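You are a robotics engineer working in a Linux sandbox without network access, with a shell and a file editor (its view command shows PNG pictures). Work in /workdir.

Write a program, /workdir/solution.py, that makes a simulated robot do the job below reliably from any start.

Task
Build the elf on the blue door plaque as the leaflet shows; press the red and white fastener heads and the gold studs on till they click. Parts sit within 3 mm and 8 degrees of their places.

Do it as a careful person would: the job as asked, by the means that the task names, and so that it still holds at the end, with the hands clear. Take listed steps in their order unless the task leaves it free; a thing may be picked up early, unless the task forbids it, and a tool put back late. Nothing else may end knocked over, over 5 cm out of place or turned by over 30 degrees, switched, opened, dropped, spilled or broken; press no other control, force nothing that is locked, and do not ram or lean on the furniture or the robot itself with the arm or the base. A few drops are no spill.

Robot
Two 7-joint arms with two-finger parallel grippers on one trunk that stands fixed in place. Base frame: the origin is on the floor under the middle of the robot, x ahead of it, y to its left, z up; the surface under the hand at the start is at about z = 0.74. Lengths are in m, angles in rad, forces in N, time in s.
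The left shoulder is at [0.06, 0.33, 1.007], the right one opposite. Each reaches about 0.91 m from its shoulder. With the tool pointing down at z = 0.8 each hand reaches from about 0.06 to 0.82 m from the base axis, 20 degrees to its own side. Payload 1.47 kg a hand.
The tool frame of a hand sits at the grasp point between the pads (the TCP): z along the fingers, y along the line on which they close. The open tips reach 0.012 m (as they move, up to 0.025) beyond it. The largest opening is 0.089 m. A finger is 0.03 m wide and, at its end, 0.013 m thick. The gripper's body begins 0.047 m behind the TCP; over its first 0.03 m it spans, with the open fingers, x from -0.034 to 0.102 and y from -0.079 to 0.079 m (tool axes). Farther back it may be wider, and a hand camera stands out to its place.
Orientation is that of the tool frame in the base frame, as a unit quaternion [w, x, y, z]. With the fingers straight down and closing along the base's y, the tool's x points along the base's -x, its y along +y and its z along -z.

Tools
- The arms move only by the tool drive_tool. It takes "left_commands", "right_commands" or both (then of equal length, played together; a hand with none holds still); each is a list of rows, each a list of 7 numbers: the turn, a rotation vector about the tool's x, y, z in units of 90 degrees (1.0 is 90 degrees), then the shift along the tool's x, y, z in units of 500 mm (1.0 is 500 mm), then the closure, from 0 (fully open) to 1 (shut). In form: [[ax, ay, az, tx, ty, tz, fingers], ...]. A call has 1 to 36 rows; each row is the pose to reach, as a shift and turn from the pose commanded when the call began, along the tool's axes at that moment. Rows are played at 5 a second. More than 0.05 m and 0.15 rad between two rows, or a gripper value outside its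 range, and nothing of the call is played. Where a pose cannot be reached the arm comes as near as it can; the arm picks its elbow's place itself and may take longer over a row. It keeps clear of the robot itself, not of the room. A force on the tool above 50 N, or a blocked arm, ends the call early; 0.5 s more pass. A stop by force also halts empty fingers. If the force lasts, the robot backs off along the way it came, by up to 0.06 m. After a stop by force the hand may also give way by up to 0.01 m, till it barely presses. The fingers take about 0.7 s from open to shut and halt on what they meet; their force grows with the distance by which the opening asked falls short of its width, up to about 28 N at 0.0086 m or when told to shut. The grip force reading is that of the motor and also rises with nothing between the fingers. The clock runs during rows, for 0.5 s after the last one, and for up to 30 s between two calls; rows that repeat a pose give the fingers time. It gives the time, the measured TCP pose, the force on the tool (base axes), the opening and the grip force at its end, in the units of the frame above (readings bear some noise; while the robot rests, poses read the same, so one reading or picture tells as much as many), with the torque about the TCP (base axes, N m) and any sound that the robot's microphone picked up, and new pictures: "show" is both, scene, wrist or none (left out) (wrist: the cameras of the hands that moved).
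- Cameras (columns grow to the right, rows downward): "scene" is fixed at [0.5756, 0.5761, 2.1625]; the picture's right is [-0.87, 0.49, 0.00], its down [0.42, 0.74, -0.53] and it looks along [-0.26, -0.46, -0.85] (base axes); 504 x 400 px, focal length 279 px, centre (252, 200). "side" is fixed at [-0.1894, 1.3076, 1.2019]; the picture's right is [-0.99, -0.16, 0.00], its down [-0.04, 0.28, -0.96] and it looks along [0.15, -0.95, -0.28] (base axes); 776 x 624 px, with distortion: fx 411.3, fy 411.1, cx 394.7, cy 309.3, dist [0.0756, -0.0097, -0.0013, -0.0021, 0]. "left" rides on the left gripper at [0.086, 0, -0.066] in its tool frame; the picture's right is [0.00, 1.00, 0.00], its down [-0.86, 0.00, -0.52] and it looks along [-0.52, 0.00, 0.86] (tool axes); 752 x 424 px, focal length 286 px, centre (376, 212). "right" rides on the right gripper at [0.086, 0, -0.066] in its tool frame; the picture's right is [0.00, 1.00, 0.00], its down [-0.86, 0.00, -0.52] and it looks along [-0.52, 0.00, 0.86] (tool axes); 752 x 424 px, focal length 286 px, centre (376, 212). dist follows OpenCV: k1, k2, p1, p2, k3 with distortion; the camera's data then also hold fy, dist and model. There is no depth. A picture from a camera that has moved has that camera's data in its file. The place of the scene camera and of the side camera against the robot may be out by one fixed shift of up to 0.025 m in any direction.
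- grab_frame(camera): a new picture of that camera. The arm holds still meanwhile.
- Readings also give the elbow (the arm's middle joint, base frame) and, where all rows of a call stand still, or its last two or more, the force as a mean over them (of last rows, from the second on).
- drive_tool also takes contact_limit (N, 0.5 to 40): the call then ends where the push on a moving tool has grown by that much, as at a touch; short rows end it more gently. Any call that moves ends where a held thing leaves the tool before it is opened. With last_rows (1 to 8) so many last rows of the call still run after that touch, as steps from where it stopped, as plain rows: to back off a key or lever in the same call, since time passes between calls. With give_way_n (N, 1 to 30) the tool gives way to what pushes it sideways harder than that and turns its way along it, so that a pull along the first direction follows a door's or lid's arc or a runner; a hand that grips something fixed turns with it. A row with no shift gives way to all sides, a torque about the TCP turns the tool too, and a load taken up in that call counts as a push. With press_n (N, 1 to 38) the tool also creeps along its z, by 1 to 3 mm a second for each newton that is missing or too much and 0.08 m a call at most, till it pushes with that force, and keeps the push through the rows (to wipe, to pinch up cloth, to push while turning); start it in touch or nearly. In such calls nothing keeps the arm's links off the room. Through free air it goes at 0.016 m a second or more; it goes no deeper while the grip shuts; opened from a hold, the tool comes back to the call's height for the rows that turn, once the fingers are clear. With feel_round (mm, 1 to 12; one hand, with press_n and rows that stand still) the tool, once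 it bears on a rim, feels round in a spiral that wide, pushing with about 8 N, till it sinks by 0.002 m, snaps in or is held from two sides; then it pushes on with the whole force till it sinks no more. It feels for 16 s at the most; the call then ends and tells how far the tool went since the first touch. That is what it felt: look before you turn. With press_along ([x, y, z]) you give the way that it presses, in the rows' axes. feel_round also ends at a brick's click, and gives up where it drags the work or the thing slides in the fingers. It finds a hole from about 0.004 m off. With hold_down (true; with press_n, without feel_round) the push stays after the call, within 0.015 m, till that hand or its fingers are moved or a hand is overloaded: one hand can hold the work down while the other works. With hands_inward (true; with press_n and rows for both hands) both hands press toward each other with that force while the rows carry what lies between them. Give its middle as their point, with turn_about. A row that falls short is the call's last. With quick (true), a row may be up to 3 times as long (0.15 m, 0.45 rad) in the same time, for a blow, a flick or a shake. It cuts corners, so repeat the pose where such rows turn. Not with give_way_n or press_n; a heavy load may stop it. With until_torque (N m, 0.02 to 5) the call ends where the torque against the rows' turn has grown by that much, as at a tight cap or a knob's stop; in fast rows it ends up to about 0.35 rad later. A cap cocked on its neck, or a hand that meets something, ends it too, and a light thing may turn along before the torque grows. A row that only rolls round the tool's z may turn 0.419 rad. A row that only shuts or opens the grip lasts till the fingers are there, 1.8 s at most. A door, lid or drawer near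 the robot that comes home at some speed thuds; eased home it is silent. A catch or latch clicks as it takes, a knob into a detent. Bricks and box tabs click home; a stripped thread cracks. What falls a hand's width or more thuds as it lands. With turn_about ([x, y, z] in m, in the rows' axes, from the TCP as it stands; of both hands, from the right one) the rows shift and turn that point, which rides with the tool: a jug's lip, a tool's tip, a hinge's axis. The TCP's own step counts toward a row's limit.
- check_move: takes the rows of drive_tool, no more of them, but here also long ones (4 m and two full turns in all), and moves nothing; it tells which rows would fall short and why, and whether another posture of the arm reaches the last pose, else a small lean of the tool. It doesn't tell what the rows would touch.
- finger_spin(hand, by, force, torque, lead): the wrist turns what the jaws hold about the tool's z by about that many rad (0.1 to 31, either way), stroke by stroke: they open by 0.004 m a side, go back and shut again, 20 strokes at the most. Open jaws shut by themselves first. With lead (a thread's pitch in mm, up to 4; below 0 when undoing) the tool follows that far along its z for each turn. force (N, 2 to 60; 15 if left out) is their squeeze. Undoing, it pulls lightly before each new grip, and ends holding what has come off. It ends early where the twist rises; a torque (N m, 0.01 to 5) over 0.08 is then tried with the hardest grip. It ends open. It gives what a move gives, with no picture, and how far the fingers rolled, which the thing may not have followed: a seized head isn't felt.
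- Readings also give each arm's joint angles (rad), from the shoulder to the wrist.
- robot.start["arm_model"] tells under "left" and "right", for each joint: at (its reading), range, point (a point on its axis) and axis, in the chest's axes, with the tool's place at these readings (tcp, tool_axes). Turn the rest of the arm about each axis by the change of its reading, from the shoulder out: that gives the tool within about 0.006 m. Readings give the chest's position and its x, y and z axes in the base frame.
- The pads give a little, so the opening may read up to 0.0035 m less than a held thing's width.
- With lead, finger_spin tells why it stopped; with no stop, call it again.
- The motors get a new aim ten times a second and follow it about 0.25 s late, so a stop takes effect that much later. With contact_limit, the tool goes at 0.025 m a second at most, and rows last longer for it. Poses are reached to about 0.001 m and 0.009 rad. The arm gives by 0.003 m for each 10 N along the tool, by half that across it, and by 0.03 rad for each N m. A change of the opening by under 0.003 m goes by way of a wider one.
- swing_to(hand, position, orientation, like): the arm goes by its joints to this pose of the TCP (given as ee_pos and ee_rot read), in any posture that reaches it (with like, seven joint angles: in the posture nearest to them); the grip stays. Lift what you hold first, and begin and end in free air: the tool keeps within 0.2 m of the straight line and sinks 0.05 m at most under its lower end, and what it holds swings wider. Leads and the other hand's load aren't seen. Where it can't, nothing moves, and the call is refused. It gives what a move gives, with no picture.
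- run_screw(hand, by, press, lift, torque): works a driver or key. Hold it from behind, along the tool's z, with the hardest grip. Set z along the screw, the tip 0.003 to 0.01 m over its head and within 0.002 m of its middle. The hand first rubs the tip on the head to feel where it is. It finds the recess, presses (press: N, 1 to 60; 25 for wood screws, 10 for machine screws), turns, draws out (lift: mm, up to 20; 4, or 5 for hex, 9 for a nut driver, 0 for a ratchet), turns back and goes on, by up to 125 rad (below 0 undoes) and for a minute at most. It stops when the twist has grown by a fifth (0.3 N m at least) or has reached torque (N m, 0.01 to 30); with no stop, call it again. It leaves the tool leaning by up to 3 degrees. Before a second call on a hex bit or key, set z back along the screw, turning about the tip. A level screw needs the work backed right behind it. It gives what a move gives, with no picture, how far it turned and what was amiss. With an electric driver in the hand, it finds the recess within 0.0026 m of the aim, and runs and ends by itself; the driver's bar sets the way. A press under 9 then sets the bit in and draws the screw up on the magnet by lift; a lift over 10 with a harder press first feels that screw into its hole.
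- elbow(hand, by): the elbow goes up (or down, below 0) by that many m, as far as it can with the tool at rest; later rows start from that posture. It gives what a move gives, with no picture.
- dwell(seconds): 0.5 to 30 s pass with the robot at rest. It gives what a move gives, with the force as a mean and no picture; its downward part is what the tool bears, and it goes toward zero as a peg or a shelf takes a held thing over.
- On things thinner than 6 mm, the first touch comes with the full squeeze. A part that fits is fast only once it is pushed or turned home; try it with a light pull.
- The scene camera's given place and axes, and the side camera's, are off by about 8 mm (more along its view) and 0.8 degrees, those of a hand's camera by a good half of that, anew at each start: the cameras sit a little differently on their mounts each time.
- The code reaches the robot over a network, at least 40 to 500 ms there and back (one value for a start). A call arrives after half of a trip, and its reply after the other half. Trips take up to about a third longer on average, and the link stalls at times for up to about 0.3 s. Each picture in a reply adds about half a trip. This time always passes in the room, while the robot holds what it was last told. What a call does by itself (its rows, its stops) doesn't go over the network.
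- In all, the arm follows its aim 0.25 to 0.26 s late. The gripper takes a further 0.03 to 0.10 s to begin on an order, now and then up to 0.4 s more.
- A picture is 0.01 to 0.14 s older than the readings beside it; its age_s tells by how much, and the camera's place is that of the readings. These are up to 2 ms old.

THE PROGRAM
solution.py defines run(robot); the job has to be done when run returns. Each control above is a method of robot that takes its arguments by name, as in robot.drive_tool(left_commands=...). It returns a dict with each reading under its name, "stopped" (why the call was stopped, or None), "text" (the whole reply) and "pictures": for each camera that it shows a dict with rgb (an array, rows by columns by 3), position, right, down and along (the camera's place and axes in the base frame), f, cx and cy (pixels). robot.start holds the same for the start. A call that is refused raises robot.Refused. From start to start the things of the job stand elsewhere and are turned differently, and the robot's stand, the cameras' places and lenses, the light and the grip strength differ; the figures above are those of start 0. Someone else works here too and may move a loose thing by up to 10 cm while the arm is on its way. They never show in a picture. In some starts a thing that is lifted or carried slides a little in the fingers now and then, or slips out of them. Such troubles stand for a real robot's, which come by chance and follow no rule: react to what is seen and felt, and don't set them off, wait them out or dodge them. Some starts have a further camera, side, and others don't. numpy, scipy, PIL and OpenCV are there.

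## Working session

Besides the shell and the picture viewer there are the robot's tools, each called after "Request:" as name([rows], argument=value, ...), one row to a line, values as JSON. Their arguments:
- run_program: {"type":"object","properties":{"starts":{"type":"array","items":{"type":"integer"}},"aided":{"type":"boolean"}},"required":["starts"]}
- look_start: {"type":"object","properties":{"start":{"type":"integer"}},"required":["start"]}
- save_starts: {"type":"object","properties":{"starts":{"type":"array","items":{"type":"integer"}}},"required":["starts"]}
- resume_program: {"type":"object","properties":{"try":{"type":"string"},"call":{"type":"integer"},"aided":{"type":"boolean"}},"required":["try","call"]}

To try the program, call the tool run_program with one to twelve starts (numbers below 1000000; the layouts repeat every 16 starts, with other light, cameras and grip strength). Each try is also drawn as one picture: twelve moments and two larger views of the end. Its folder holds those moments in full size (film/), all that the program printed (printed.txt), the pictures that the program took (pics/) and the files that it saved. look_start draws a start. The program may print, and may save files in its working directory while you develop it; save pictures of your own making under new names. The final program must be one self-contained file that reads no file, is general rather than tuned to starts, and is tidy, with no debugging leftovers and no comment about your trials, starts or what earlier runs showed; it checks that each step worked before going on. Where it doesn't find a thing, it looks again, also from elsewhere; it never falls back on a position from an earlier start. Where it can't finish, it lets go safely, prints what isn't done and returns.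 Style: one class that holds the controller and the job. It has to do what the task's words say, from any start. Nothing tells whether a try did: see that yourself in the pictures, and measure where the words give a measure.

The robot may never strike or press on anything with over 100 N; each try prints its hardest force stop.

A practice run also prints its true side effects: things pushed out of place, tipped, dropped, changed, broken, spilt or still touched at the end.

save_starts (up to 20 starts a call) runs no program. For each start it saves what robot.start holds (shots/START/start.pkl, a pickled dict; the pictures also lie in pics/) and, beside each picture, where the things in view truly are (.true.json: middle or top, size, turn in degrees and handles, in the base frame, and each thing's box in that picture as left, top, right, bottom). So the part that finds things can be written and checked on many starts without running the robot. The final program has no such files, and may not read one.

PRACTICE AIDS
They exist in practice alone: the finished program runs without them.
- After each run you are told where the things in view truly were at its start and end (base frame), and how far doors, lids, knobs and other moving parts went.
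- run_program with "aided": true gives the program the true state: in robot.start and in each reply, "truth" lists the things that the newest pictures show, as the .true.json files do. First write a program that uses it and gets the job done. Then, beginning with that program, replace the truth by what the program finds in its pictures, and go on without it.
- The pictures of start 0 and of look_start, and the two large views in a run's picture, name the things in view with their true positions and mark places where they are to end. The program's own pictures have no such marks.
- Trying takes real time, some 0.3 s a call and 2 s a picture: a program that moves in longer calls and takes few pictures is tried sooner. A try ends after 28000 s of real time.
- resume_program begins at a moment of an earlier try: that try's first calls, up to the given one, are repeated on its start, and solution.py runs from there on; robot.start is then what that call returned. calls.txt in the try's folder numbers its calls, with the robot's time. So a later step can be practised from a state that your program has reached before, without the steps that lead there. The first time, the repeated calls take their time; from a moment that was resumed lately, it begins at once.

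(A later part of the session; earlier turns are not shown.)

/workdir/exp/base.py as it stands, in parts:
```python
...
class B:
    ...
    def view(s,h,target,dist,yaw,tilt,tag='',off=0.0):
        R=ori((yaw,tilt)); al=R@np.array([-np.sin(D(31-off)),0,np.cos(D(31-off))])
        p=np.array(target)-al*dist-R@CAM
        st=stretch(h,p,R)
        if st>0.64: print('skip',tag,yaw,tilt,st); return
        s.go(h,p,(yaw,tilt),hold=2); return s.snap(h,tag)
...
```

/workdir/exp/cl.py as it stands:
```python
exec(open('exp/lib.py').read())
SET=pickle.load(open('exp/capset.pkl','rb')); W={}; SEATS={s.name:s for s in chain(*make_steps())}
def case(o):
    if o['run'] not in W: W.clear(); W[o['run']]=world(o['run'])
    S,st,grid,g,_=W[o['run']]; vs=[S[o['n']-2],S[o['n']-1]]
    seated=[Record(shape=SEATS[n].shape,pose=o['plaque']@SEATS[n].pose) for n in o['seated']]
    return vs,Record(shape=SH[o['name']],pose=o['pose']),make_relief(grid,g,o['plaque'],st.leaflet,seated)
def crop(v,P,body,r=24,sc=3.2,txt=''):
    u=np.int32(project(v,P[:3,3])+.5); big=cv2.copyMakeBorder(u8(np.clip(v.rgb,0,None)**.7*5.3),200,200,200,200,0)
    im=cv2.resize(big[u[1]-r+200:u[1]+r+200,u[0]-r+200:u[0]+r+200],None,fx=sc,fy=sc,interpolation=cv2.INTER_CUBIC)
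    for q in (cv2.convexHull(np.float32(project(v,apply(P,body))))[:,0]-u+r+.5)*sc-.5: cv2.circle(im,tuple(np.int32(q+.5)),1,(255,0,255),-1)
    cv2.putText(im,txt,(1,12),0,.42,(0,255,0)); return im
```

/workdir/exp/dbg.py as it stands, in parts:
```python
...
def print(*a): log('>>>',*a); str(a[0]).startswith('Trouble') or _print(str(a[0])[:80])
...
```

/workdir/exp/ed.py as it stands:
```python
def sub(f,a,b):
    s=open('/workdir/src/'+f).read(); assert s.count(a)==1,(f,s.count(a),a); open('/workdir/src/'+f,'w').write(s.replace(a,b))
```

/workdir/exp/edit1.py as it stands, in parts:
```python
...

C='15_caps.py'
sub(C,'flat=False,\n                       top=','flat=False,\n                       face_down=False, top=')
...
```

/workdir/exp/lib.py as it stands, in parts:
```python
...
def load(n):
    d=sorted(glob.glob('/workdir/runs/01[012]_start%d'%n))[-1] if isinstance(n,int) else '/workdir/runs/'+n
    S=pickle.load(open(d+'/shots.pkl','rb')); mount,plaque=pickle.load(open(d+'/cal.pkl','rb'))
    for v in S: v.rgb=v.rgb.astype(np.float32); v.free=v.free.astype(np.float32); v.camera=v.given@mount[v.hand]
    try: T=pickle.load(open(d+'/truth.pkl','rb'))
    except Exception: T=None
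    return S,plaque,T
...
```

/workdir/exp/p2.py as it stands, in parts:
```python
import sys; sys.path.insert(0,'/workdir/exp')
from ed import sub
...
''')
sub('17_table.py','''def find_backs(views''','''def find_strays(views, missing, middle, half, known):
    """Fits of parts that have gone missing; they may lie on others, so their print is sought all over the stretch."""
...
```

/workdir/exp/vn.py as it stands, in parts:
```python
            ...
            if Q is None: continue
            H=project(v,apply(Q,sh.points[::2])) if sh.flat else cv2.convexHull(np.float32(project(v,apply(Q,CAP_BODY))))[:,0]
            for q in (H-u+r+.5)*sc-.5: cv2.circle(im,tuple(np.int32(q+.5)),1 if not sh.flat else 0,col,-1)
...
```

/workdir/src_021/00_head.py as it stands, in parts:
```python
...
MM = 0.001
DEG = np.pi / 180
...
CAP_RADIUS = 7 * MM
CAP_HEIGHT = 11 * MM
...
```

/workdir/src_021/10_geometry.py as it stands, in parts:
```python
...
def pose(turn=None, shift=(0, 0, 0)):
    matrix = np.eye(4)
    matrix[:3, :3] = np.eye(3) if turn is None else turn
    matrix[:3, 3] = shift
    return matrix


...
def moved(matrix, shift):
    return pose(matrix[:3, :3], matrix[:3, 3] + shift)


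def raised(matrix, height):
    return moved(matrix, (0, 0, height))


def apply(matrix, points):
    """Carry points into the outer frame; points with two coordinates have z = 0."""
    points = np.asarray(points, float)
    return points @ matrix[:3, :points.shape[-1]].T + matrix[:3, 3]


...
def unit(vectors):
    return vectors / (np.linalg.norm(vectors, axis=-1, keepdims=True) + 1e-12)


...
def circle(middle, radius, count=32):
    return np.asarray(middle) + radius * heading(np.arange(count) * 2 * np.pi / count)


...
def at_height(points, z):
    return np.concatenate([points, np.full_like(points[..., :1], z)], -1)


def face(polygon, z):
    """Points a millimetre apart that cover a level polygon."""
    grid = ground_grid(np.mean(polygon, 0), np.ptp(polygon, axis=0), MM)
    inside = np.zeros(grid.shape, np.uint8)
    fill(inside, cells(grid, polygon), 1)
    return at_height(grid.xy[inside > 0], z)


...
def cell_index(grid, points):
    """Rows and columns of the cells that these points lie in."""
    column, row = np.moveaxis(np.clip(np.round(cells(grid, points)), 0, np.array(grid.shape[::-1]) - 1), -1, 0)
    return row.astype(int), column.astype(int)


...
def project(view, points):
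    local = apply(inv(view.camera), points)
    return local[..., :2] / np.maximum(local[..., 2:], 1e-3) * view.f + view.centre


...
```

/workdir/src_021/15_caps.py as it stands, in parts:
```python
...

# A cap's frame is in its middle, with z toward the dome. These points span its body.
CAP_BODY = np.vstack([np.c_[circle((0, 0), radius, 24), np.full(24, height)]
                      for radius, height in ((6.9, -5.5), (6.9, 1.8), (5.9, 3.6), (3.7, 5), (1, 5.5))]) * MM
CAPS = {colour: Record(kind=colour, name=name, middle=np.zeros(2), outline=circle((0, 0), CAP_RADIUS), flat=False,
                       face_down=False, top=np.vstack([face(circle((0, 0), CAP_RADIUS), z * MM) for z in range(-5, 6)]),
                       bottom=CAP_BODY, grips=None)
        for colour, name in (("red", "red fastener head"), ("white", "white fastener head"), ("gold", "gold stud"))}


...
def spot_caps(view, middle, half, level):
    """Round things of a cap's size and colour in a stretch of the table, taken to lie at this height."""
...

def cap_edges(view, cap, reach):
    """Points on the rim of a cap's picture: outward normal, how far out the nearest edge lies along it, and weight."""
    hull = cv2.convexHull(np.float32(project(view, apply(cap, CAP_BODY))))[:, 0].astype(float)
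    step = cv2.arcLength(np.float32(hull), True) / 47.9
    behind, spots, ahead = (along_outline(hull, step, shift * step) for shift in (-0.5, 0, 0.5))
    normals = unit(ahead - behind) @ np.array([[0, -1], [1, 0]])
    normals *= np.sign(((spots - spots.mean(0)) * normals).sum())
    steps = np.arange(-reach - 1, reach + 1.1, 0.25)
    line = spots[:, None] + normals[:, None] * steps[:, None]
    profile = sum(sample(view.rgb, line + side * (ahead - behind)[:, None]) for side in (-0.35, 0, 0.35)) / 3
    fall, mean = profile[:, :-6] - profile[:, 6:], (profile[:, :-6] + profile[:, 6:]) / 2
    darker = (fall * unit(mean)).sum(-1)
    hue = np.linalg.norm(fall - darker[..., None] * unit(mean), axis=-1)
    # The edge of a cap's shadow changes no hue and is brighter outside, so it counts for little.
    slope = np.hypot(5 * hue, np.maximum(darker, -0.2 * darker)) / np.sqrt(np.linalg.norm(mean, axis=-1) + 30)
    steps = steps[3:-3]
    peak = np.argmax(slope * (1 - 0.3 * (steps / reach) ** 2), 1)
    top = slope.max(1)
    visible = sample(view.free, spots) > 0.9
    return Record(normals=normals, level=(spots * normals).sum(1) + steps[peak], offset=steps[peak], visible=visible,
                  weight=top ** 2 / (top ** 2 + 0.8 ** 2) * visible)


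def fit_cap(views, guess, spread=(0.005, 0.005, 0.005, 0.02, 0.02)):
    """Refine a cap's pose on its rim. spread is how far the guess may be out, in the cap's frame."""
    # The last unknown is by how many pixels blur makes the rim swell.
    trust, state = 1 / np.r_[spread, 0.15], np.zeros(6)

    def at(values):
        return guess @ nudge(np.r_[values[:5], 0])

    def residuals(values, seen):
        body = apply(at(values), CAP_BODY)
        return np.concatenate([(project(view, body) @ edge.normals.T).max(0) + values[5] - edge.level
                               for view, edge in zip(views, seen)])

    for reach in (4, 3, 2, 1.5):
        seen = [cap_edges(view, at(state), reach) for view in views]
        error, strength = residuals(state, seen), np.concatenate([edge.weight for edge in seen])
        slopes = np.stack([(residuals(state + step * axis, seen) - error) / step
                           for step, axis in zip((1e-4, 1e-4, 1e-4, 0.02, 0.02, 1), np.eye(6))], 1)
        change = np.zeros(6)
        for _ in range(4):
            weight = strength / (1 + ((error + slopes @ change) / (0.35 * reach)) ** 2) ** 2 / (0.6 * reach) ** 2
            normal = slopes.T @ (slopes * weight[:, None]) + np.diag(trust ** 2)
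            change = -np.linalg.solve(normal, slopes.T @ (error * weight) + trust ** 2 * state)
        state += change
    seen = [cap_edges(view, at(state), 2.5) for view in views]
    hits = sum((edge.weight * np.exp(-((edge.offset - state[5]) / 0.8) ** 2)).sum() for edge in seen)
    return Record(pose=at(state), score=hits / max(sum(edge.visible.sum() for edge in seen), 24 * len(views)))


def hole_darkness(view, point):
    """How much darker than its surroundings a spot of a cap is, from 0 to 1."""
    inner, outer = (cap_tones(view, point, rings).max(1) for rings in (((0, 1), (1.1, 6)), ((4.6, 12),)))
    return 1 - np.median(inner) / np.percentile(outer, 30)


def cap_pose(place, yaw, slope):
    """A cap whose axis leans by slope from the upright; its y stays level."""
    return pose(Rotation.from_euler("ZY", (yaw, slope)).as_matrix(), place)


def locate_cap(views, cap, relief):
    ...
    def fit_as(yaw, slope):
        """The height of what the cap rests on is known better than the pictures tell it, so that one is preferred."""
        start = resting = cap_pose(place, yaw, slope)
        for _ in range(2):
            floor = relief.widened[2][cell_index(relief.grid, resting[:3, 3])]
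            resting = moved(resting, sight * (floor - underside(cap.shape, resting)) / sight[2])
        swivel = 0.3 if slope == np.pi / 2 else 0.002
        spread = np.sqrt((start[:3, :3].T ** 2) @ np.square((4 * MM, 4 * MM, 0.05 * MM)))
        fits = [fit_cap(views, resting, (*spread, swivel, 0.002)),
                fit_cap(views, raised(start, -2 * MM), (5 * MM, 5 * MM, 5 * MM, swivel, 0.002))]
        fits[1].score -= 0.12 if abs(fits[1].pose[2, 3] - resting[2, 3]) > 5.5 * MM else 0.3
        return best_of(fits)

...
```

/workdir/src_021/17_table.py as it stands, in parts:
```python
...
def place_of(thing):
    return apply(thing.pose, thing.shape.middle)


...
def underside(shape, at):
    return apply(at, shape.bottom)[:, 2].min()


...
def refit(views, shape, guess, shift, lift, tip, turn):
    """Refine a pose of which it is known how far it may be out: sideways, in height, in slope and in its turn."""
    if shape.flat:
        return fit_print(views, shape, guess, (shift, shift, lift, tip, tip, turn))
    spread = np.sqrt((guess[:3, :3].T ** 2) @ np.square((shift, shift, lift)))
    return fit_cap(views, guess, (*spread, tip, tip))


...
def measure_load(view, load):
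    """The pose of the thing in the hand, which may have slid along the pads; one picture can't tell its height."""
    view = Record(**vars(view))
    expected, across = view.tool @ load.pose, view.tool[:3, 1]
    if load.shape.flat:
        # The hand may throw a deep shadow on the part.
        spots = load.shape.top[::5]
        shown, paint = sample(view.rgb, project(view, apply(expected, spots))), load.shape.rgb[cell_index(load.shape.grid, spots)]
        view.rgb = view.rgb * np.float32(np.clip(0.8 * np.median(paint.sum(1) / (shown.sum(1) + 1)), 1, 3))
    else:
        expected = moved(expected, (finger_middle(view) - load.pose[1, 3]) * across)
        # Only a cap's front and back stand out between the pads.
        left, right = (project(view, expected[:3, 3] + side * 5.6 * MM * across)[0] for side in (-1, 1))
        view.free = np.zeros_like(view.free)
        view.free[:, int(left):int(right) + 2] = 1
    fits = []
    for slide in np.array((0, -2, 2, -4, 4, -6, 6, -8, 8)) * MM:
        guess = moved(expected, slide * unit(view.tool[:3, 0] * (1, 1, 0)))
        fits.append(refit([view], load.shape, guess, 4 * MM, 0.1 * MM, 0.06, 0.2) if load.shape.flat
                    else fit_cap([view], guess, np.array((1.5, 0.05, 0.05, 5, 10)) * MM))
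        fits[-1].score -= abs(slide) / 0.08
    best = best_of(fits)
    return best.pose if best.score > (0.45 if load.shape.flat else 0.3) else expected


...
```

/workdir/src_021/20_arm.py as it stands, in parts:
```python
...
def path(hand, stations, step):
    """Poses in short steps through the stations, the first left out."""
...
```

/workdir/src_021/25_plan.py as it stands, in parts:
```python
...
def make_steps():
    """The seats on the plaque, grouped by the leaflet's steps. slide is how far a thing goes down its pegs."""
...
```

```bash
cd /workdir; cat > exp/p3.py <<'E'
import sys; sys.path.insert(0,'/workdir/exp')
from ed import sub
sub('15_caps.py','''# A cap's frame is in its middle, with z toward the dome. These points span its body.
CAP_BODY = np.vstack([np.c_[circle((0, 0), radius, 24), np.full(24, height)]
                      for radius, height in ((6.9, -5.5), (6.9, 1.8), (5.9, 3.6), (3.7, 5), (1, 5.5))]) * MM
CAPS = {colour: Record(kind=colour, name=name, middle=np.zeros(2), outline=circle((0, 0), CAP_RADIUS), flat=False,
                       face_down=False, top=np.vstack([face(circle((0, 0), CAP_RADIUS), z * MM) for z in range(-5, 6)]),
                       bottom=CAP_BODY, grips=None)
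        for colour, name in (("red", "red fastener head"), ("white", "white fastener head"), ("gold", "gold stud"))}
''','''def make_cap(colour, name, dome):
    """A cap's frame is in its middle, with z toward the dome; the points of bottom span its body."""
    rings = [(6.9, -5.5)] + [(radius, 1.8 + share * dome) for radius, share in ((6.9, 0), (5.9, 0.5), (3.7, 0.86), (1, 1))]
    outline = circle((0, 0), CAP_RADIUS)
    return Record(kind=colour, name=name, middle=np.zeros(2), outline=outline, flat=False, face_down=False, grips=None,
                  top=np.vstack([face(outline, z * MM) for z in range(-5, 6)]),
                  bottom=np.vstack([at_height(circle((0, 0), radius, 24), z) for radius, z in rings]) * MM)


CAPS = {colour: make_cap(colour, f"{colour} {noun}", dome)
        for colour, noun, dome in (("red", "fastener head", 3.7), ("white", "fastener head", 3.7), ("gold", "stud", 4.7))}
''')
sub('15_caps.py','def cap_edges(view, cap, reach):','def cap_edges(view, body, reach):')
sub('15_caps.py','project(view, apply(cap, CAP_BODY))','project(view, body)')
sub('15_caps.py','def fit_cap(views, guess, spread=(0.005, 0.005, 0.005, 0.02, 0.02)):','def fit_cap(views, shape, guess, spread):')
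sub('15_caps.py','''    def residuals(values, seen):
        body = apply(at(values), CAP_BODY)
        return''','''    def residuals(values, seen):
        body = apply(at(values), shape.bottom)
        return''')
sub('15_caps.py','cap_edges(view, at(state), reach)','cap_edges(view, apply(at(state), shape.bottom), reach)')
sub('15_caps.py','cap_edges(view, at(state), 2.5)','cap_edges(view, apply(at(state), shape.bottom), 2.5)')
sub('15_caps.py','fit_cap(views, resting,','fit_cap(views, cap.shape, resting,')
sub('15_caps.py','fit_cap(views, raised(start','fit_cap(views, cap.shape, raised(start')
sub('17_table.py','fit_cap(views, guess, (*spread','fit_cap(views, shape, guess, (*spread')
sub('17_table.py','fit_cap([view], guess, np','fit_cap([view], load.shape, guess, np')
E
python3 exp/p3.py; sed -i 's/apply(Q,CAP_BODY)/apply(Q,sh.bottom)/' exp/vn.py
cat > exp/g2.py <<'E'
# all hypotheses' raw scores for the labelled set
exec(open('exp/cl.py').read())
out=[]
for o in SET:
    vs,cap,relief=case(o); views=vs; place=place_of(cap)
    spots=[max(spot_caps(view, place, 0.012, place[2]), key=lambda spot: spot.score, default=None) for view in views]
    eyes=np.array([view.camera[:3, 3] for view in views])
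    if all(spots):
        across=[np.eye(3)-np.outer(way,way) for way in unit(np.array([spot.place for spot in spots])-eyes)]
        place=np.linalg.solve(sum(across),sum(m@e for m,e in zip(across,eyes)))
    sight=place-eyes.mean(0); H=[]
    for slope,yaws in ((0,[0]),(180,[0]),(88,range(0,360,30)),(110,range(0,360,30))):
        for yaw in yaws:
            start=resting=cap_pose(place,yaw*DEG,slope*DEG)
            for _ in range(2):
                floor=relief.widened[2][cell_index(relief.grid,resting[:3,3])]; resting=moved(resting,sight*(floor-underside(cap.shape,resting))/sight[2])
            sw=.3 if 0<slope<180 else .002; spread=np.sqrt((start[:3,:3].T**2)@np.square((4*MM,4*MM,.05*MM)))
            for free,f in enumerate([fit_cap(views,cap.shape,resting,(*spread,sw,.002)),fit_cap(views,cap.shape,raised(start,-2*MM),(5*MM,5*MM,5*MM,sw,.002))]):
                sock=apply(f.pose,(0,0,-CAP_HEIGHT/2))
                H.append(dict(slope=slope,free=free,score=f.score,pose=f.pose,dz=f.pose[2,3]-resting[2,3],dark=[hole_darkness(v,sock) for v in views],facing=[float(unit(v.camera[:3,3]-sock)@-f.pose[:3,2]) for v in views]))
    out.append(dict(o,H=H,tri=place,both=all(spots)))
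pickle.dump(out,open('exp/caphyp.pkl','wb'))
E
time T=570 ./py exp/g2.py
```

```text
real	9m4.651s
user	8m40.374s
sys	0m17.132s
```

```bash
cd /workdir; cat > exp/g3.py <<'E'
exec(open('exp/cl.py').read())
D=pickle.load(open('exp/caphyp.pkl','rb')); PG=np.array([s.pose[:3,3] for s in make_steps()[3]])
def cls(t): return 0 if t<45 else 88 if t<99 else 110 if t<150 else 180
def bests(o):
    r={}
    for h in o['H']:
        s=h['score']-(0 if not h['free'] else .12 if abs(h['dz'])>5.5e-3 else .3)
        if h['slope'] not in r or s>r[h['slope']][0]: r[h['slope']]=(s,h)
    return r
rows=[]
for i,o in enumerate(D):
    t=o['truth']
    if not t: continue
    onpeg=np.linalg.norm((apply(o['plaque'],PG)-t['centre'])[:,:2],axis=1).min()<.005
    if onpeg: continue
    r=bests(o); rows.append((cls(t['tilt']),o,r))
for c in (0,88,110,180):
    print('truth',c)
    R=[(o,r) for k,o,r in rows if k==c]
    R.sort(key=lambda x:x[1][c][0]-max(v[0] for k,v in x[1].items() if k!=c))
    for o,r in R[:9]: print('  ',o['run'][9:],o['n'],o['name'][:3],o['truth']['tilt'],' '.join('%.2f'%r[k][0] for k in (0,88,110,180)),'dark110',np.round(r[110][1]['dark'],2),np.round(r[110][1]['facing'],1),'d180',np.round(r[180][1]['dark'],2))
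    print('  n',len(R),'median',[round(np.median([r[k][0] for o,r in R]),2) for k in (0,88,110,180)])
E
./py exp/g3.py
```

```text
truth 0
   108 260 red 33 0.46 0.54 0.65 0.59 dark110 [-0.21 -0.95] [0.4 0.7] d180 [-0.33 -0.2 ]
   110 352 whi 0 0.53 0.52 0.62 0.56 dark110 [-1.34 -1.32] [0.4 0.7] d180 [-0.06 -0.23]
   110 415 whi 0 0.58 0.58 0.60 0.65 dark110 [-0.18 -0.4 ] [-0.   0.5] d180 [-0.08 -0.05]
   108 70 whi 0 0.41 0.49 0.45 0.38 dark110 [-0.6  -0.09] [0.6 0.1] d180 [-0.07 -0.11]
   110 87 whi 0 0.50 0.50 0.57 0.57 dark110 [-1.3  -1.38] [0.4 0.7] d180 [-0.13 -0.2 ]
   110 82 whi 0 0.41 0.47 0.43 0.36 dark110 [-0.31 -0.19] [0.1 0.3] d180 [-0.05 -0.14]
   110 392 whi 0 0.35 0.39 0.41 0.28 dark110 [-0.17 -0.16] [-0.1  0.2] d180 [-0.16 -0.16]
   108 128 whi 0 0.60 0.46 0.64 0.41 dark110 [-0.31 -0.54] [0.4 0.7] d180 [-0.13 -0.09]
   108 185 whi 0 0.53 0.47 0.54 0.57 dark110 [-0.18 -0.4 ] [0.  0.6] d180 [-0.08 -0.04]
  n 59 median [np.float64(0.7), np.float64(0.47), np.float64(0.6), np.float64(0.52)]
truth 88
   108 124 whi 86 0.39 0.47 0.60 0.39 dark110 [-1.52 -0.96] [0.5 0.6] d180 [-0.44 -0.35]
   110 266 whi 86 0.46 0.53 0.59 0.50 dark110 [-2.5  -1.73] [0.5 0.3] d180 [-0.08 -0.2 ]
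   106 324 whi 86 0.35 0.52 0.58 0.48 dark110 [-1.03 -0.34] [0.2 0.5] d180 [-0.07 -0.12]
   106 272 gol 85 0.39 0.59 0.65 0.49 dark110 [-1.76 -1.5 ] [0.4 0.3] d180 [-0.41 -0.25]
   110 114 whi 86 0.38 0.63 0.62 0.50 dark110 [-1.26 -0.59] [0.2 0.5] d180 [-0.16 -0.2 ]
   110 540 red 86 0.33 0.71 0.70 0.62 dark110 [-0.8  -0.85] [0.7 0.3] d180 [-0.17 -0.36]
   106 332 whi 90 0.42 0.70 0.68 0.47 dark110 [-1.3  -0.12] [0.2 0.5] d180 [-0.15 -0.2 ]
   97 97 red 86 0.49 0.67 0.64 0.54 dark110 [-0.38 -1.86] [0.6 0.4] d180 [-0.3  -0.26]
   110 105 whi 86 0.35 0.54 0.50 0.47 dark110 [-0.73 -1.2 ] [0.6 0.2] d180 [-0.2  -0.21]
  n 31 median [np.float64(0.38), np.float64(0.67), np.float64(0.59), np.float64(0.49)]
truth 110
   97 276 gol 114 0.31 0.58 0.60 0.55 dark110 [-2.52 -0.9 ] [-0.2  0.2] d180 [-1.37 -0.22]
   108 142 whi 142 0.33 0.35 0.42 0.36 dark110 [-0.55  0.34] [ 0.5 -0. ] d180 [ 0.56 -0.56]
   108 206 whi 108 0.37 0.55 0.61 0.45 dark110 [ 0.36 -1.27] [ 0.6 -0. ] d180 [-0.29 -0.11]
   97 190 gol 114 0.37 0.52 0.61 0.42 dark110 [-0.13  0.18] [0.1 0.3] d180 [-0.92 -0.62]
   110 100 whi 108 0.44 0.54 0.66 0.47 dark110 [ 0.26 -0.26] [0.5 0.2] d180 [-0.45 -0.22]
   110 534 red 108 0.45 0.57 0.73 0.49 dark110 [ 0.64 -0.58] [0.6 0.1] d180 [-0.37 -0.2 ]
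   110 425 gol 114 0.36 0.66 0.81 0.54 dark110 [0.27 0.6 ] [0.3 0.4] d180 [-0.54 -0.77]
   110 95 whi 108 0.41 0.47 0.66 0.39 dark110 [ 0.65 -1.75] [ 0.5 -0.1] d180 [-0.86 -0.11]
   108 201 whi 108 0.34 0.43 0.63 0.38 dark110 [ 0.24 -1.03] [0.6 0.1] d180 [-0.43 -0.19]
  n 13 median [np.float64(0.38), np.float64(0.52), np.float64(0.66), np.float64(0.45)]
truth 180
   108 172 red 180 0.36 0.51 0.57 0.44 dark110 [-1.37 -0.68] [0.6 0.5] d180 [0.71 0.77]
   110 92 whi 180 0.28 0.54 0.54 0.42 dark110 [-4.1  -3.27] [-0.   0.5] d180 [0.72 0.76]
   108 288 red 180 0.41 0.53 0.58 0.47 dark110 [-1.12 -0.7 ] [0.5 0.4] d180 [0.58 0.61]
   110 531 red 180 0.40 0.47 0.64 0.53 dark110 [-3.27 -1.36] [0.7 0.5] d180 [0.79 0.79]
   97 232 whi 172 0.42 0.49 0.50 0.43 dark110 [-1.63 -1.24] [0.6 0.1] d180 [0.67 0.41]
   106 76 whi 180 0.34 0.44 0.45 0.39 dark110 [-1.75 -3.14] [-0.2  0.3] d180 [0.8  0.78]
   108 195 whi 180 0.32 0.46 0.44 0.40 dark110 [-2.42 -1.61] [ 0.2 -0.2] d180 [0.82 0.76]
   108 176 whi 180 0.48 0.45 0.53 0.47 dark110 [-1.01 -0.4 ] [0.6 0. ] d180 [0.52 0.29]
   110 470 red 180 0.37 0.47 0.63 0.60 dark110 [-0.64 -0.77] [0.5 0.6] d180 [0.77 0.78]
  n 19 median [np.float64(0.37), np.float64(0.47), np.float64(0.53), np.float64(0.49)]
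```

```bash
cd /workdir && wc -l src/*.py && cat build.py
```

```text
    81 src/00_head.py
   129 src/05_data.py
   452 src/10_geometry.py
   173 src/15_caps.py
   350 src/17_table.py
   132 src/20_arm.py
   313 src/25_plan.py
   193 src/40_controller.py
   345 src/45_job.py
     4 src/50_run.py
  2172 total
"""python3 build.py [experiment.py] -> solution.py"""
import sys,glob
s=''.join(open(f).read() for f in sorted(glob.glob('/workdir/src/*.py')))
for f in sys.argv[1:]: s+='\n\n'+open(f).read()
open('/workdir/solution.py','w').write(s); compile(s,'s','exec'); print(len(s.split('\n')),'lines')
```

```bash
cd /workdir && cat src/45_job.py
```

```text
    # ------------------------------------------------------------ keeping track of the things

    def open_seats(self):
        return [seat for seat in chain(*self.steps) if not seat.done]

    def seated(self):
        return [Record(shape=seat.shape, pose=self.plaque @ seat.pose) for seat in chain(*self.steps) if seat.done]

    def relief(self, without=None):
        things = self.seated() + [thing for thing in self.loose if thing is not without]
        return make_relief(self.grid, self.ground, self.plaque, self.leaflet, things)

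    def survey(self):
        """Set up both hands' cameras and map the table."""
        views = [self.view_from(hand, self.robot.start["pictures"][hand]) for hand in SIDE]
        for hand in SIDE:
            self.raise_elbow(hand)
        self.plaque, views = self.find_plaque(views), []
        for hand in SIDE:
            views += self.calibrate(hand)
            views += [self.look_at(hand, self.plaque[:3, 3] + (x, SIDE[hand] * y, 0), 0.28) for x, y in SURVEY_SPOTS]
        self.last_place = self.plaque[:3, 3]
        self.leaflet = find_leaflet(views, self.plaque)
        self.grid = ground_grid(self.last_place + (0.09, 0, 0), (0.42, 0.72), MM)
        self.ground = np.full(self.grid.shape, TABLE_Z, np.float32)
        for board in find_boards(views, self.plaque):
            fill(self.ground, cells(self.grid, board), BOARD_Z)
        self.update(views, self.last_place + (0.03, 0, 0), TABLE_HALF)
        return True

    def update(self, views, middle, half):
        """Take what these pictures show for all that lies loose in a stretch of the table."""
        def within(thing):
            place = place_of(thing)
            return (abs(place - middle)[:2] < half).all() and any(sees(view, place) for view in views)

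        seated, others = self.seated(), [thing for thing in self.loose if thing.shape.flat and not within(thing)]
        parts = [fit for thing in self.loose if thing.shape.flat and within(thing) and (fit := confirm(views, thing))]
        seats = [seat for seat in self.open_seats() if seat.shape.flat]
        parts += find_parts(views, lacking(seats, parts), middle, half, seated + others + parts)
        missing = lacking(seats, others + parts)
        parts += surest(find_strays(views[-2:], missing, middle, np.min(half), seated + others + parts), missing)
        caps = find_caps(views, middle, half + 0.012, others + parts, seated, self.plaque, self.leaflet)
        self.loose = [thing for thing in self.loose if not within(thing)
                      and (thing.shape.flat or all(distance(thing, cap) > 0.011 for cap in caps))] + parts + caps
        patch = ground_grid(self.grid.xy[cell_index(self.grid, middle)], half, MM)
        foam, shown = find_foam(views, patch, seated + others + parts + caps)
        index = cell_index(self.grid, patch.xy[shown])
        self.ground[index] = np.where(self.ground[index] > TABLE_Z + MM, np.where(foam[shown], FOAM_Z, BOARD_Z), TABLE_Z)

    def note_miss(self, thing, tool=np.eye(4)):
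        self.failures.append(Record(place=place_of(thing), tool=tool))

    def misses(self, thing):
        """How often the hands have failed to take a thing where it lies."""
        return sum(np.linalg.norm(failure.place - place_of(thing)) < 0.012 for failure in self.failures)

    def candidates(self, seats):
        """The loose things that could go on these seats; of each shape only the surest, as many as are needed."""
        things = sorted((thing for thing in self.loose if self.misses(thing) < 4),
                        key=lambda thing: 0.15 * self.misses(thing) - thing.score)
        return [thing for number, thing in enumerate(things)
                if count_of(thing.shape, things[:number]) < count_of(thing.shape, seats)]

    def look_round(self, place, turn=0.0):
        views = self.look_closely(nearer_hand(place), place, 0.24, turn)
        self.track_plaque(views)
        self.update(views, place, 0.13)

    def search(self, seats):
        """Look over the table, each time from other sides, till something for these seats turns up."""
        turn = (0.0, 0.8, -0.8)[self.searches % 3]
        self.searches += 1
        spots = [self.plaque[:3, 3] + (x, y, 0) for x in (-0.11, 0.11) for y in (-0.42, -0.21, 0, 0.21, 0.42)]
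        for spot in [self.last_place] + sorted(spots, key=lambda spot: np.linalg.norm(spot - self.last_place)):
            self.look_round(spot, turn)
            if self.candidates(seats):
                return
        self.failures.clear()
        raise RuntimeError(f"no {seats[0].shape.name} is to be seen")

    def inspect(self, hand, thing):
        """Look closely at a loose thing and at what lies round it."""
        self.last_place = place_of(thing)
        turn, farther = ((0, 0), (0.9, 0.02), (-0.9, 0.04), (1.6, 0.06))[self.misses(thing) % 4]
        away = ((0.21 if thing.shape.knob else 0.16) + farther) if thing.shape.flat else 0.16
        views = self.look_closely(hand, self.last_place, away, turn)
        self.update(views, self.last_place, 0.1)
        near = [other for other in self.loose if other.shape is thing.shape and distance(other, thing) < 0.02]
        nearest = min(near, key=lambda other: distance(other, thing), default=thing)
        found = confirm(views, nearest, self.relief(nearest))
        self.loose = [other for other in self.loose if other is not nearest]
        if not found:
            self.note_miss(thing)
            raise RuntimeError(f"the {thing.shape.name} isn't where it was")
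        found.views, found.score = views, max(found.score, nearest.score)
        self.loose = [other for other in self.loose if distance(other, found) > 8 * MM] + [found]
        return found

    # ------------------------------------------------------------ handling one thing

    def load_of(self, hand):
        return self.load if self.load and self.load.hand == hand else None

    def check_load(self, hand):
        load = self.load_of(hand)
        if load and self.width(hand) < 0.5 * load.width:
            self.load, self.last_place = None, np.r_[self.tool(hand)[:2, 3], PLAQUE_Z]
            raise RuntimeError(f"the {load.shape.name} slipped out of the fingers")

    def tool_for(self, at):
        """The tool's pose that brings the load to this pose."""
        return at @ inv(self.load.pose)

    def reach_down(self, hand, thing, move):
        """Bring the open fingers down on both sides of a thing. Gives the thing's pose and the way back up."""
        self.park(OTHER[hand])
        self.travel(hand, raised(move.source @ move.grip, 0.055), move.width + 2 * FINGER_GAP)
        source = last_check(self.look(hand), thing, move.source)
        if source is None:
            raise RuntimeError(f"the {thing.shape.name} has moved")
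        target = source @ move.grip
        up = unit((0, 0, 1) - target[:3, 1] * target[2, 1])
        if self.ease(hand, moved(target, 0.012 * up), step=0.01, contact_limit=4, rest=0):
            self.ease(hand, target, step=2.5 * MM, contact_limit=3)
        if self.tool(hand)[2, 3] - target[2, 3] > min(move.overlap - 1.8 * MM, 2.5 * MM):
            raise RuntimeError(f"the fingers don't get down beside the {thing.shape.name}")
        return source, up

    def pick_up(self, thing, move):
        hand, shape = move.hand, thing.shape
        self.note_miss(thing, move.source @ move.grip)
        source, up = self.reach_down(hand, thing, move)
        # A light squeeze comes first, so that fingers which miss the thing's sides don't wedge themselves over it.
        for opening in (move.width - (5 if shape.flat else 3) * MM, 0):
            self.set_opening(hand, opening)
            if not move.bounds[0] < self.width(hand) < move.bounds[1]:
                self.set_opening(hand, max(self.width(hand), move.width) + 2 * FINGER_GAP)
                raise RuntimeError(f"the fingers have no proper hold of the {shape.name}")
        held = inv(self.tool(hand)) @ source
        held[1, 3] = inv(move.grip)[1, 3]
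        self.load = Record(hand=hand, shape=shape, pose=held, width=self.width(hand), source=source)
        if not self.move(hand, moved(self.tool(hand), 0.012 * up), step=4 * MM, rest=0, contact_limit=10):
            self.check_load(hand)
            self.let_go()
            raise RuntimeError(f"the {shape.name} doesn't come up")
        self.loose = [other for other in self.loose if other is not thing]
        self.rise(hand)
        self.check_load(hand)
        self.failures.pop()

    def let_go(self):
        hand, self.load = self.load.hand, None
        self.set_opening(hand, self.width(hand) + 2 * FINGER_GAP)
        self.rise(hand)

    def lower(self, at):
        """Bring the load to this pose, or till it touches down."""
        hand = self.load.hand
        self.travel(hand, self.tool_for(at))
        if self.ease(hand, self.tool_for(raised(at, 8 * MM)), step=0.01, contact_limit=4, rest=0):
            self.ease(hand, self.tool_for(at), step=2.5 * MM, contact_limit=3)
        self.check_load(hand)

    def lay_down(self, at):
        """Lay the load down loose; gives it as a loose thing."""
        self.lower(at)
        self.loose.append(Record(shape=self.load.shape, pose=self.tool(self.load.hand) @ self.load.pose, score=1.0))
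        self.let_go()
        return self.loose[-1]

    def topple(self, at):
        """Stand a face-down part on its edge, let it fall over, and look where it has come to lie."""
        self.lower(at)
        hand, self.load, self.last_place = self.load.hand, None, np.r_[at[:2, 3], PLAQUE_Z]
        self.set_opening(hand, FULL_OPENING)
        self.move(hand, raised(self.tool(hand), 0.06), step=0.015)
        self.look_round(self.last_place)

    def line_up(self, place, offset):
        """Hold the load just over its pegs, as one picture shows it and the plaque. Gives the pose it has to reach."""
        hand = self.load.hand
        self.travel(hand, self.tool_for(self.plaque @ place.aim))
        view = self.look(hand)
        self.track_plaque([view])
        self.load.pose = inv(view.tool) @ measure_load(view, self.load)
        aim = moved(refine_plaque(view, self.plaque) @ place.aim, unit(view.tool[:3, :2].T * (1, 1, 0)).T @ offset)
        over = self.tool_for(raised(aim, place.seat.slide + 2 * MM))
        self.ease(hand, clear_of_table(over, self.load), over, step=5 * MM, contact_limit=6)
        return aim

    def height_over(self, aim):
        self.check_load(self.load.hand)
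        return (self.tool(self.load.hand) @ self.load.pose)[2, 3] - aim[2, 3]

    def slide_down(self, aim, place):
        """Push a flat part down its pegs; where it catches on their tips, the next push gives way more softly."""
        hand = self.load.hand
        arrived = self.ease(hand, self.tool_for(raised(aim, place.lift)), step=2 * MM, contact_limit=6, give_way_n=2)
        for _ in range(2):
            if not arrived and (left := self.height_over(aim) - place.lift) > 1.5 * MM:
                arrived = self.ease(hand, raised(self.tool(hand), -left), step=MM, contact_limit=6, give_way_n=1)
        return self.height_over(aim) < min(place.seat.slide - 3 * MM, 6.3 * MM)

    def press_on(self, aim):
        hand = self.load.hand
        for limit in (6, 12):
            deeper = raised(self.tool(hand), -self.height_over(aim) - limit * ARM_GIVE - MM)
            self.ease(hand, deeper, step=MM, contact_limit=limit, give_way_n=1)
            if "snap" in self.reply["text"]:
                return True
            if self.height_over(aim) > CAP_SOCKET - 2 * MM:
                break
        return False

    def put_on(self, place):
        """Bring the load down the pegs of its seat; a cap is pressed on till it clicks."""
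        seat, load = place.seat, self.load
        for offset in np.array(OFFSETS) * MM:
            aim = self.line_up(place, offset)
            if self.slide_down(aim, place) if seat.shape.flat else self.press_on(aim):
                seat.done, filled = True, Record(shape=seat.shape, pose=aim)
                self.loose = [thing for thing in self.loose if not covers(filled, place_of(thing))]
                return self.let_go()
            # The load has come down on a peg's tip, and that tells how high it sits in the hand.
            error = self.height_over(aim) - (seat.slide - 0.4 * MM)
            if 0.6 * MM < abs(error) < 4 * MM:
                load.pose = inv(self.tool(load.hand)) @ raised(self.tool(load.hand) @ load.pose, -error)
        raise RuntimeError(f"the {seat.name} doesn't go on")

    def plan(self, thing, seats, most=3):
        relief, own = self.relief(thing), [seat for seat in seats if seat.shape is thing.shape]
        goals = toppling_places(relief, thing.shape) if thing.shape.face_down else seat_places(self.plaque, own)
        move = plan_move(relief, thing, goals, self.failures, most)
        if most and not thing.shape.flat and (move.cost == np.inf or self.misses(thing) % 3 == 2):
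            rescue = plan_rescue(relief, thing, self.failures)
            return rescue if rescue.cost < np.inf else move
        return move

    def fit_one(self, seats):
        """Bring the thing that is easiest to take onto one of these seats, with regrips where they are needed."""
        if not self.candidates(seats):
            self.search(seats)
        # What has fallen onto the plaque comes first, since it may be in the others' way.
        move, thing = min(((self.plan(thing, seats, 0), thing) for thing in self.candidates(seats)),
                          key=lambda option: min(option[0].cost, 9) + 3 * self.misses(option[1])
                          - 10 * on_plaque(self.plaque, place_of(option[1])))
        hand = move.hand if move.cost < np.inf else nearer_hand(place_of(thing))
        for _ in range(6):
            thing = self.inspect(hand, thing)
            move = self.plan(thing, seats)
            if move.cost == np.inf:
                self.note_miss(thing)
                raise RuntimeError(f"there is no way to take the {thing.shape.name} to its seat")
            self.pick_up(thing, move)
            if move.place.seat:
                return self.put_on(move.place)
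            if thing.shape.face_down and slope_of(move.place.pose) > np.pi / 2:
                return self.topple(move.place.pose)
            thing, hand = self.lay_down(move.place.pose), move.hand
        raise RuntimeError(f"the {thing.shape.name} doesn't come to lie as it should")

    def put_aside(self):
        """Lay the load on a free place or, if the arm doesn't get to one, on what is right under it."""
        load, relief = self.load, self.relief()
        places = [place for rest in rests_for(relief, load.shape, False) for place in rest.down]
        costs, which = hold_costs(relief, bundle([(inv(load.pose), load.width, 0, 0)]), places)
        side = list(SIDE).index(load.hand)
        try:
            self.lay_down(places[which[side, 0]].pose if costs[side, 0] < np.inf else load.source)
        finally:
            if self.load:
                tool = self.tool(load.hand)
                self.last_place = np.r_[tool[:2, 3], PLAQUE_Z]
                self.ease(load.hand, raised(tool, TABLE_Z - tool[2, 3]), step=5 * MM, contact_limit=3)
                self.let_go()

    def recover(self):
        """After trouble: lay down what is still held, or else get clear and look at the place anew."""
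        if self.load:
            self.put_aside()
        else:
            for hand in SIDE:
                self.rise(hand)
            self.look_round(self.last_place)

    # ------------------------------------------------------------ the job

    def check_seats(self, seats):
        """See whether the flat parts sit on these seats; those that don't, seen from two sides, count as open again."""
        doubted = [seat for seat in seats if seat.shape.flat]
        for turn in (0.0, 0.7):
            if not doubted:
                return
            middle = apply(self.plaque, np.mean([apply(seat.pose, seat.shape.middle) for seat in doubted], 0))
            views = self.look_closely(nearer_hand(middle), middle, 0.23, turn)
            self.track_plaque(views)
            plaque = refine_plaque(views[0], self.plaque)
            doubted = [seat for seat in doubted if not sits(views, seat.shape, plaque @ seat.pose)]
        for seat in doubted:
            print(f"The {seat.name} doesn't sit as it should.")
            seat.done = False
            self.loose.append(Record(shape=seat.shape, pose=plaque @ seat.pose, score=1.0))
        self.update(views, middle, 0.16)

    def advance(self, seats):
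        """Fill one more of the seats of a step. Tells whether all are filled and have been found to be."""
        if not all(seat.done for seat in seats):
            self.fit_one([seat for seat in seats if not seat.done])
        if all(seat.done for seat in seats):
            self.check_seats(seats)
        return all(seat.done for seat in seats)

    def clear_hands(self):
        if self.load:
            self.put_aside()
        for hand in SIDE:
            self.park(hand)
        return True

    def persist(self, task, tries, *arguments):
        """Repeat a task till it tells of success, and recover from trouble in between. Tells whether it succeeded."""
        troubled = False
        for _ in range(tries):
            try:
                if troubled and self.grid:
                    self.recover()
                troubled = False
                if task(*arguments):
                    return True
            except (RuntimeError, self.robot.Refused) as trouble:
                print(f"Trouble: {trouble}.")
                troubled = True
        return False

    def build(self):
        if self.persist(self.survey, 3):
            for seats in self.steps:
                if not self.persist(self.advance, 2 * len(seats) + 16, seats):
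                    break
        if not self.persist(self.clear_hands, 3):
            print("The hands aren't clear.")
        missing = [seat.name for seat in self.open_seats()]
        print(f"Not done: {', '.join(missing)}." if missing else "The elf is built.")
```

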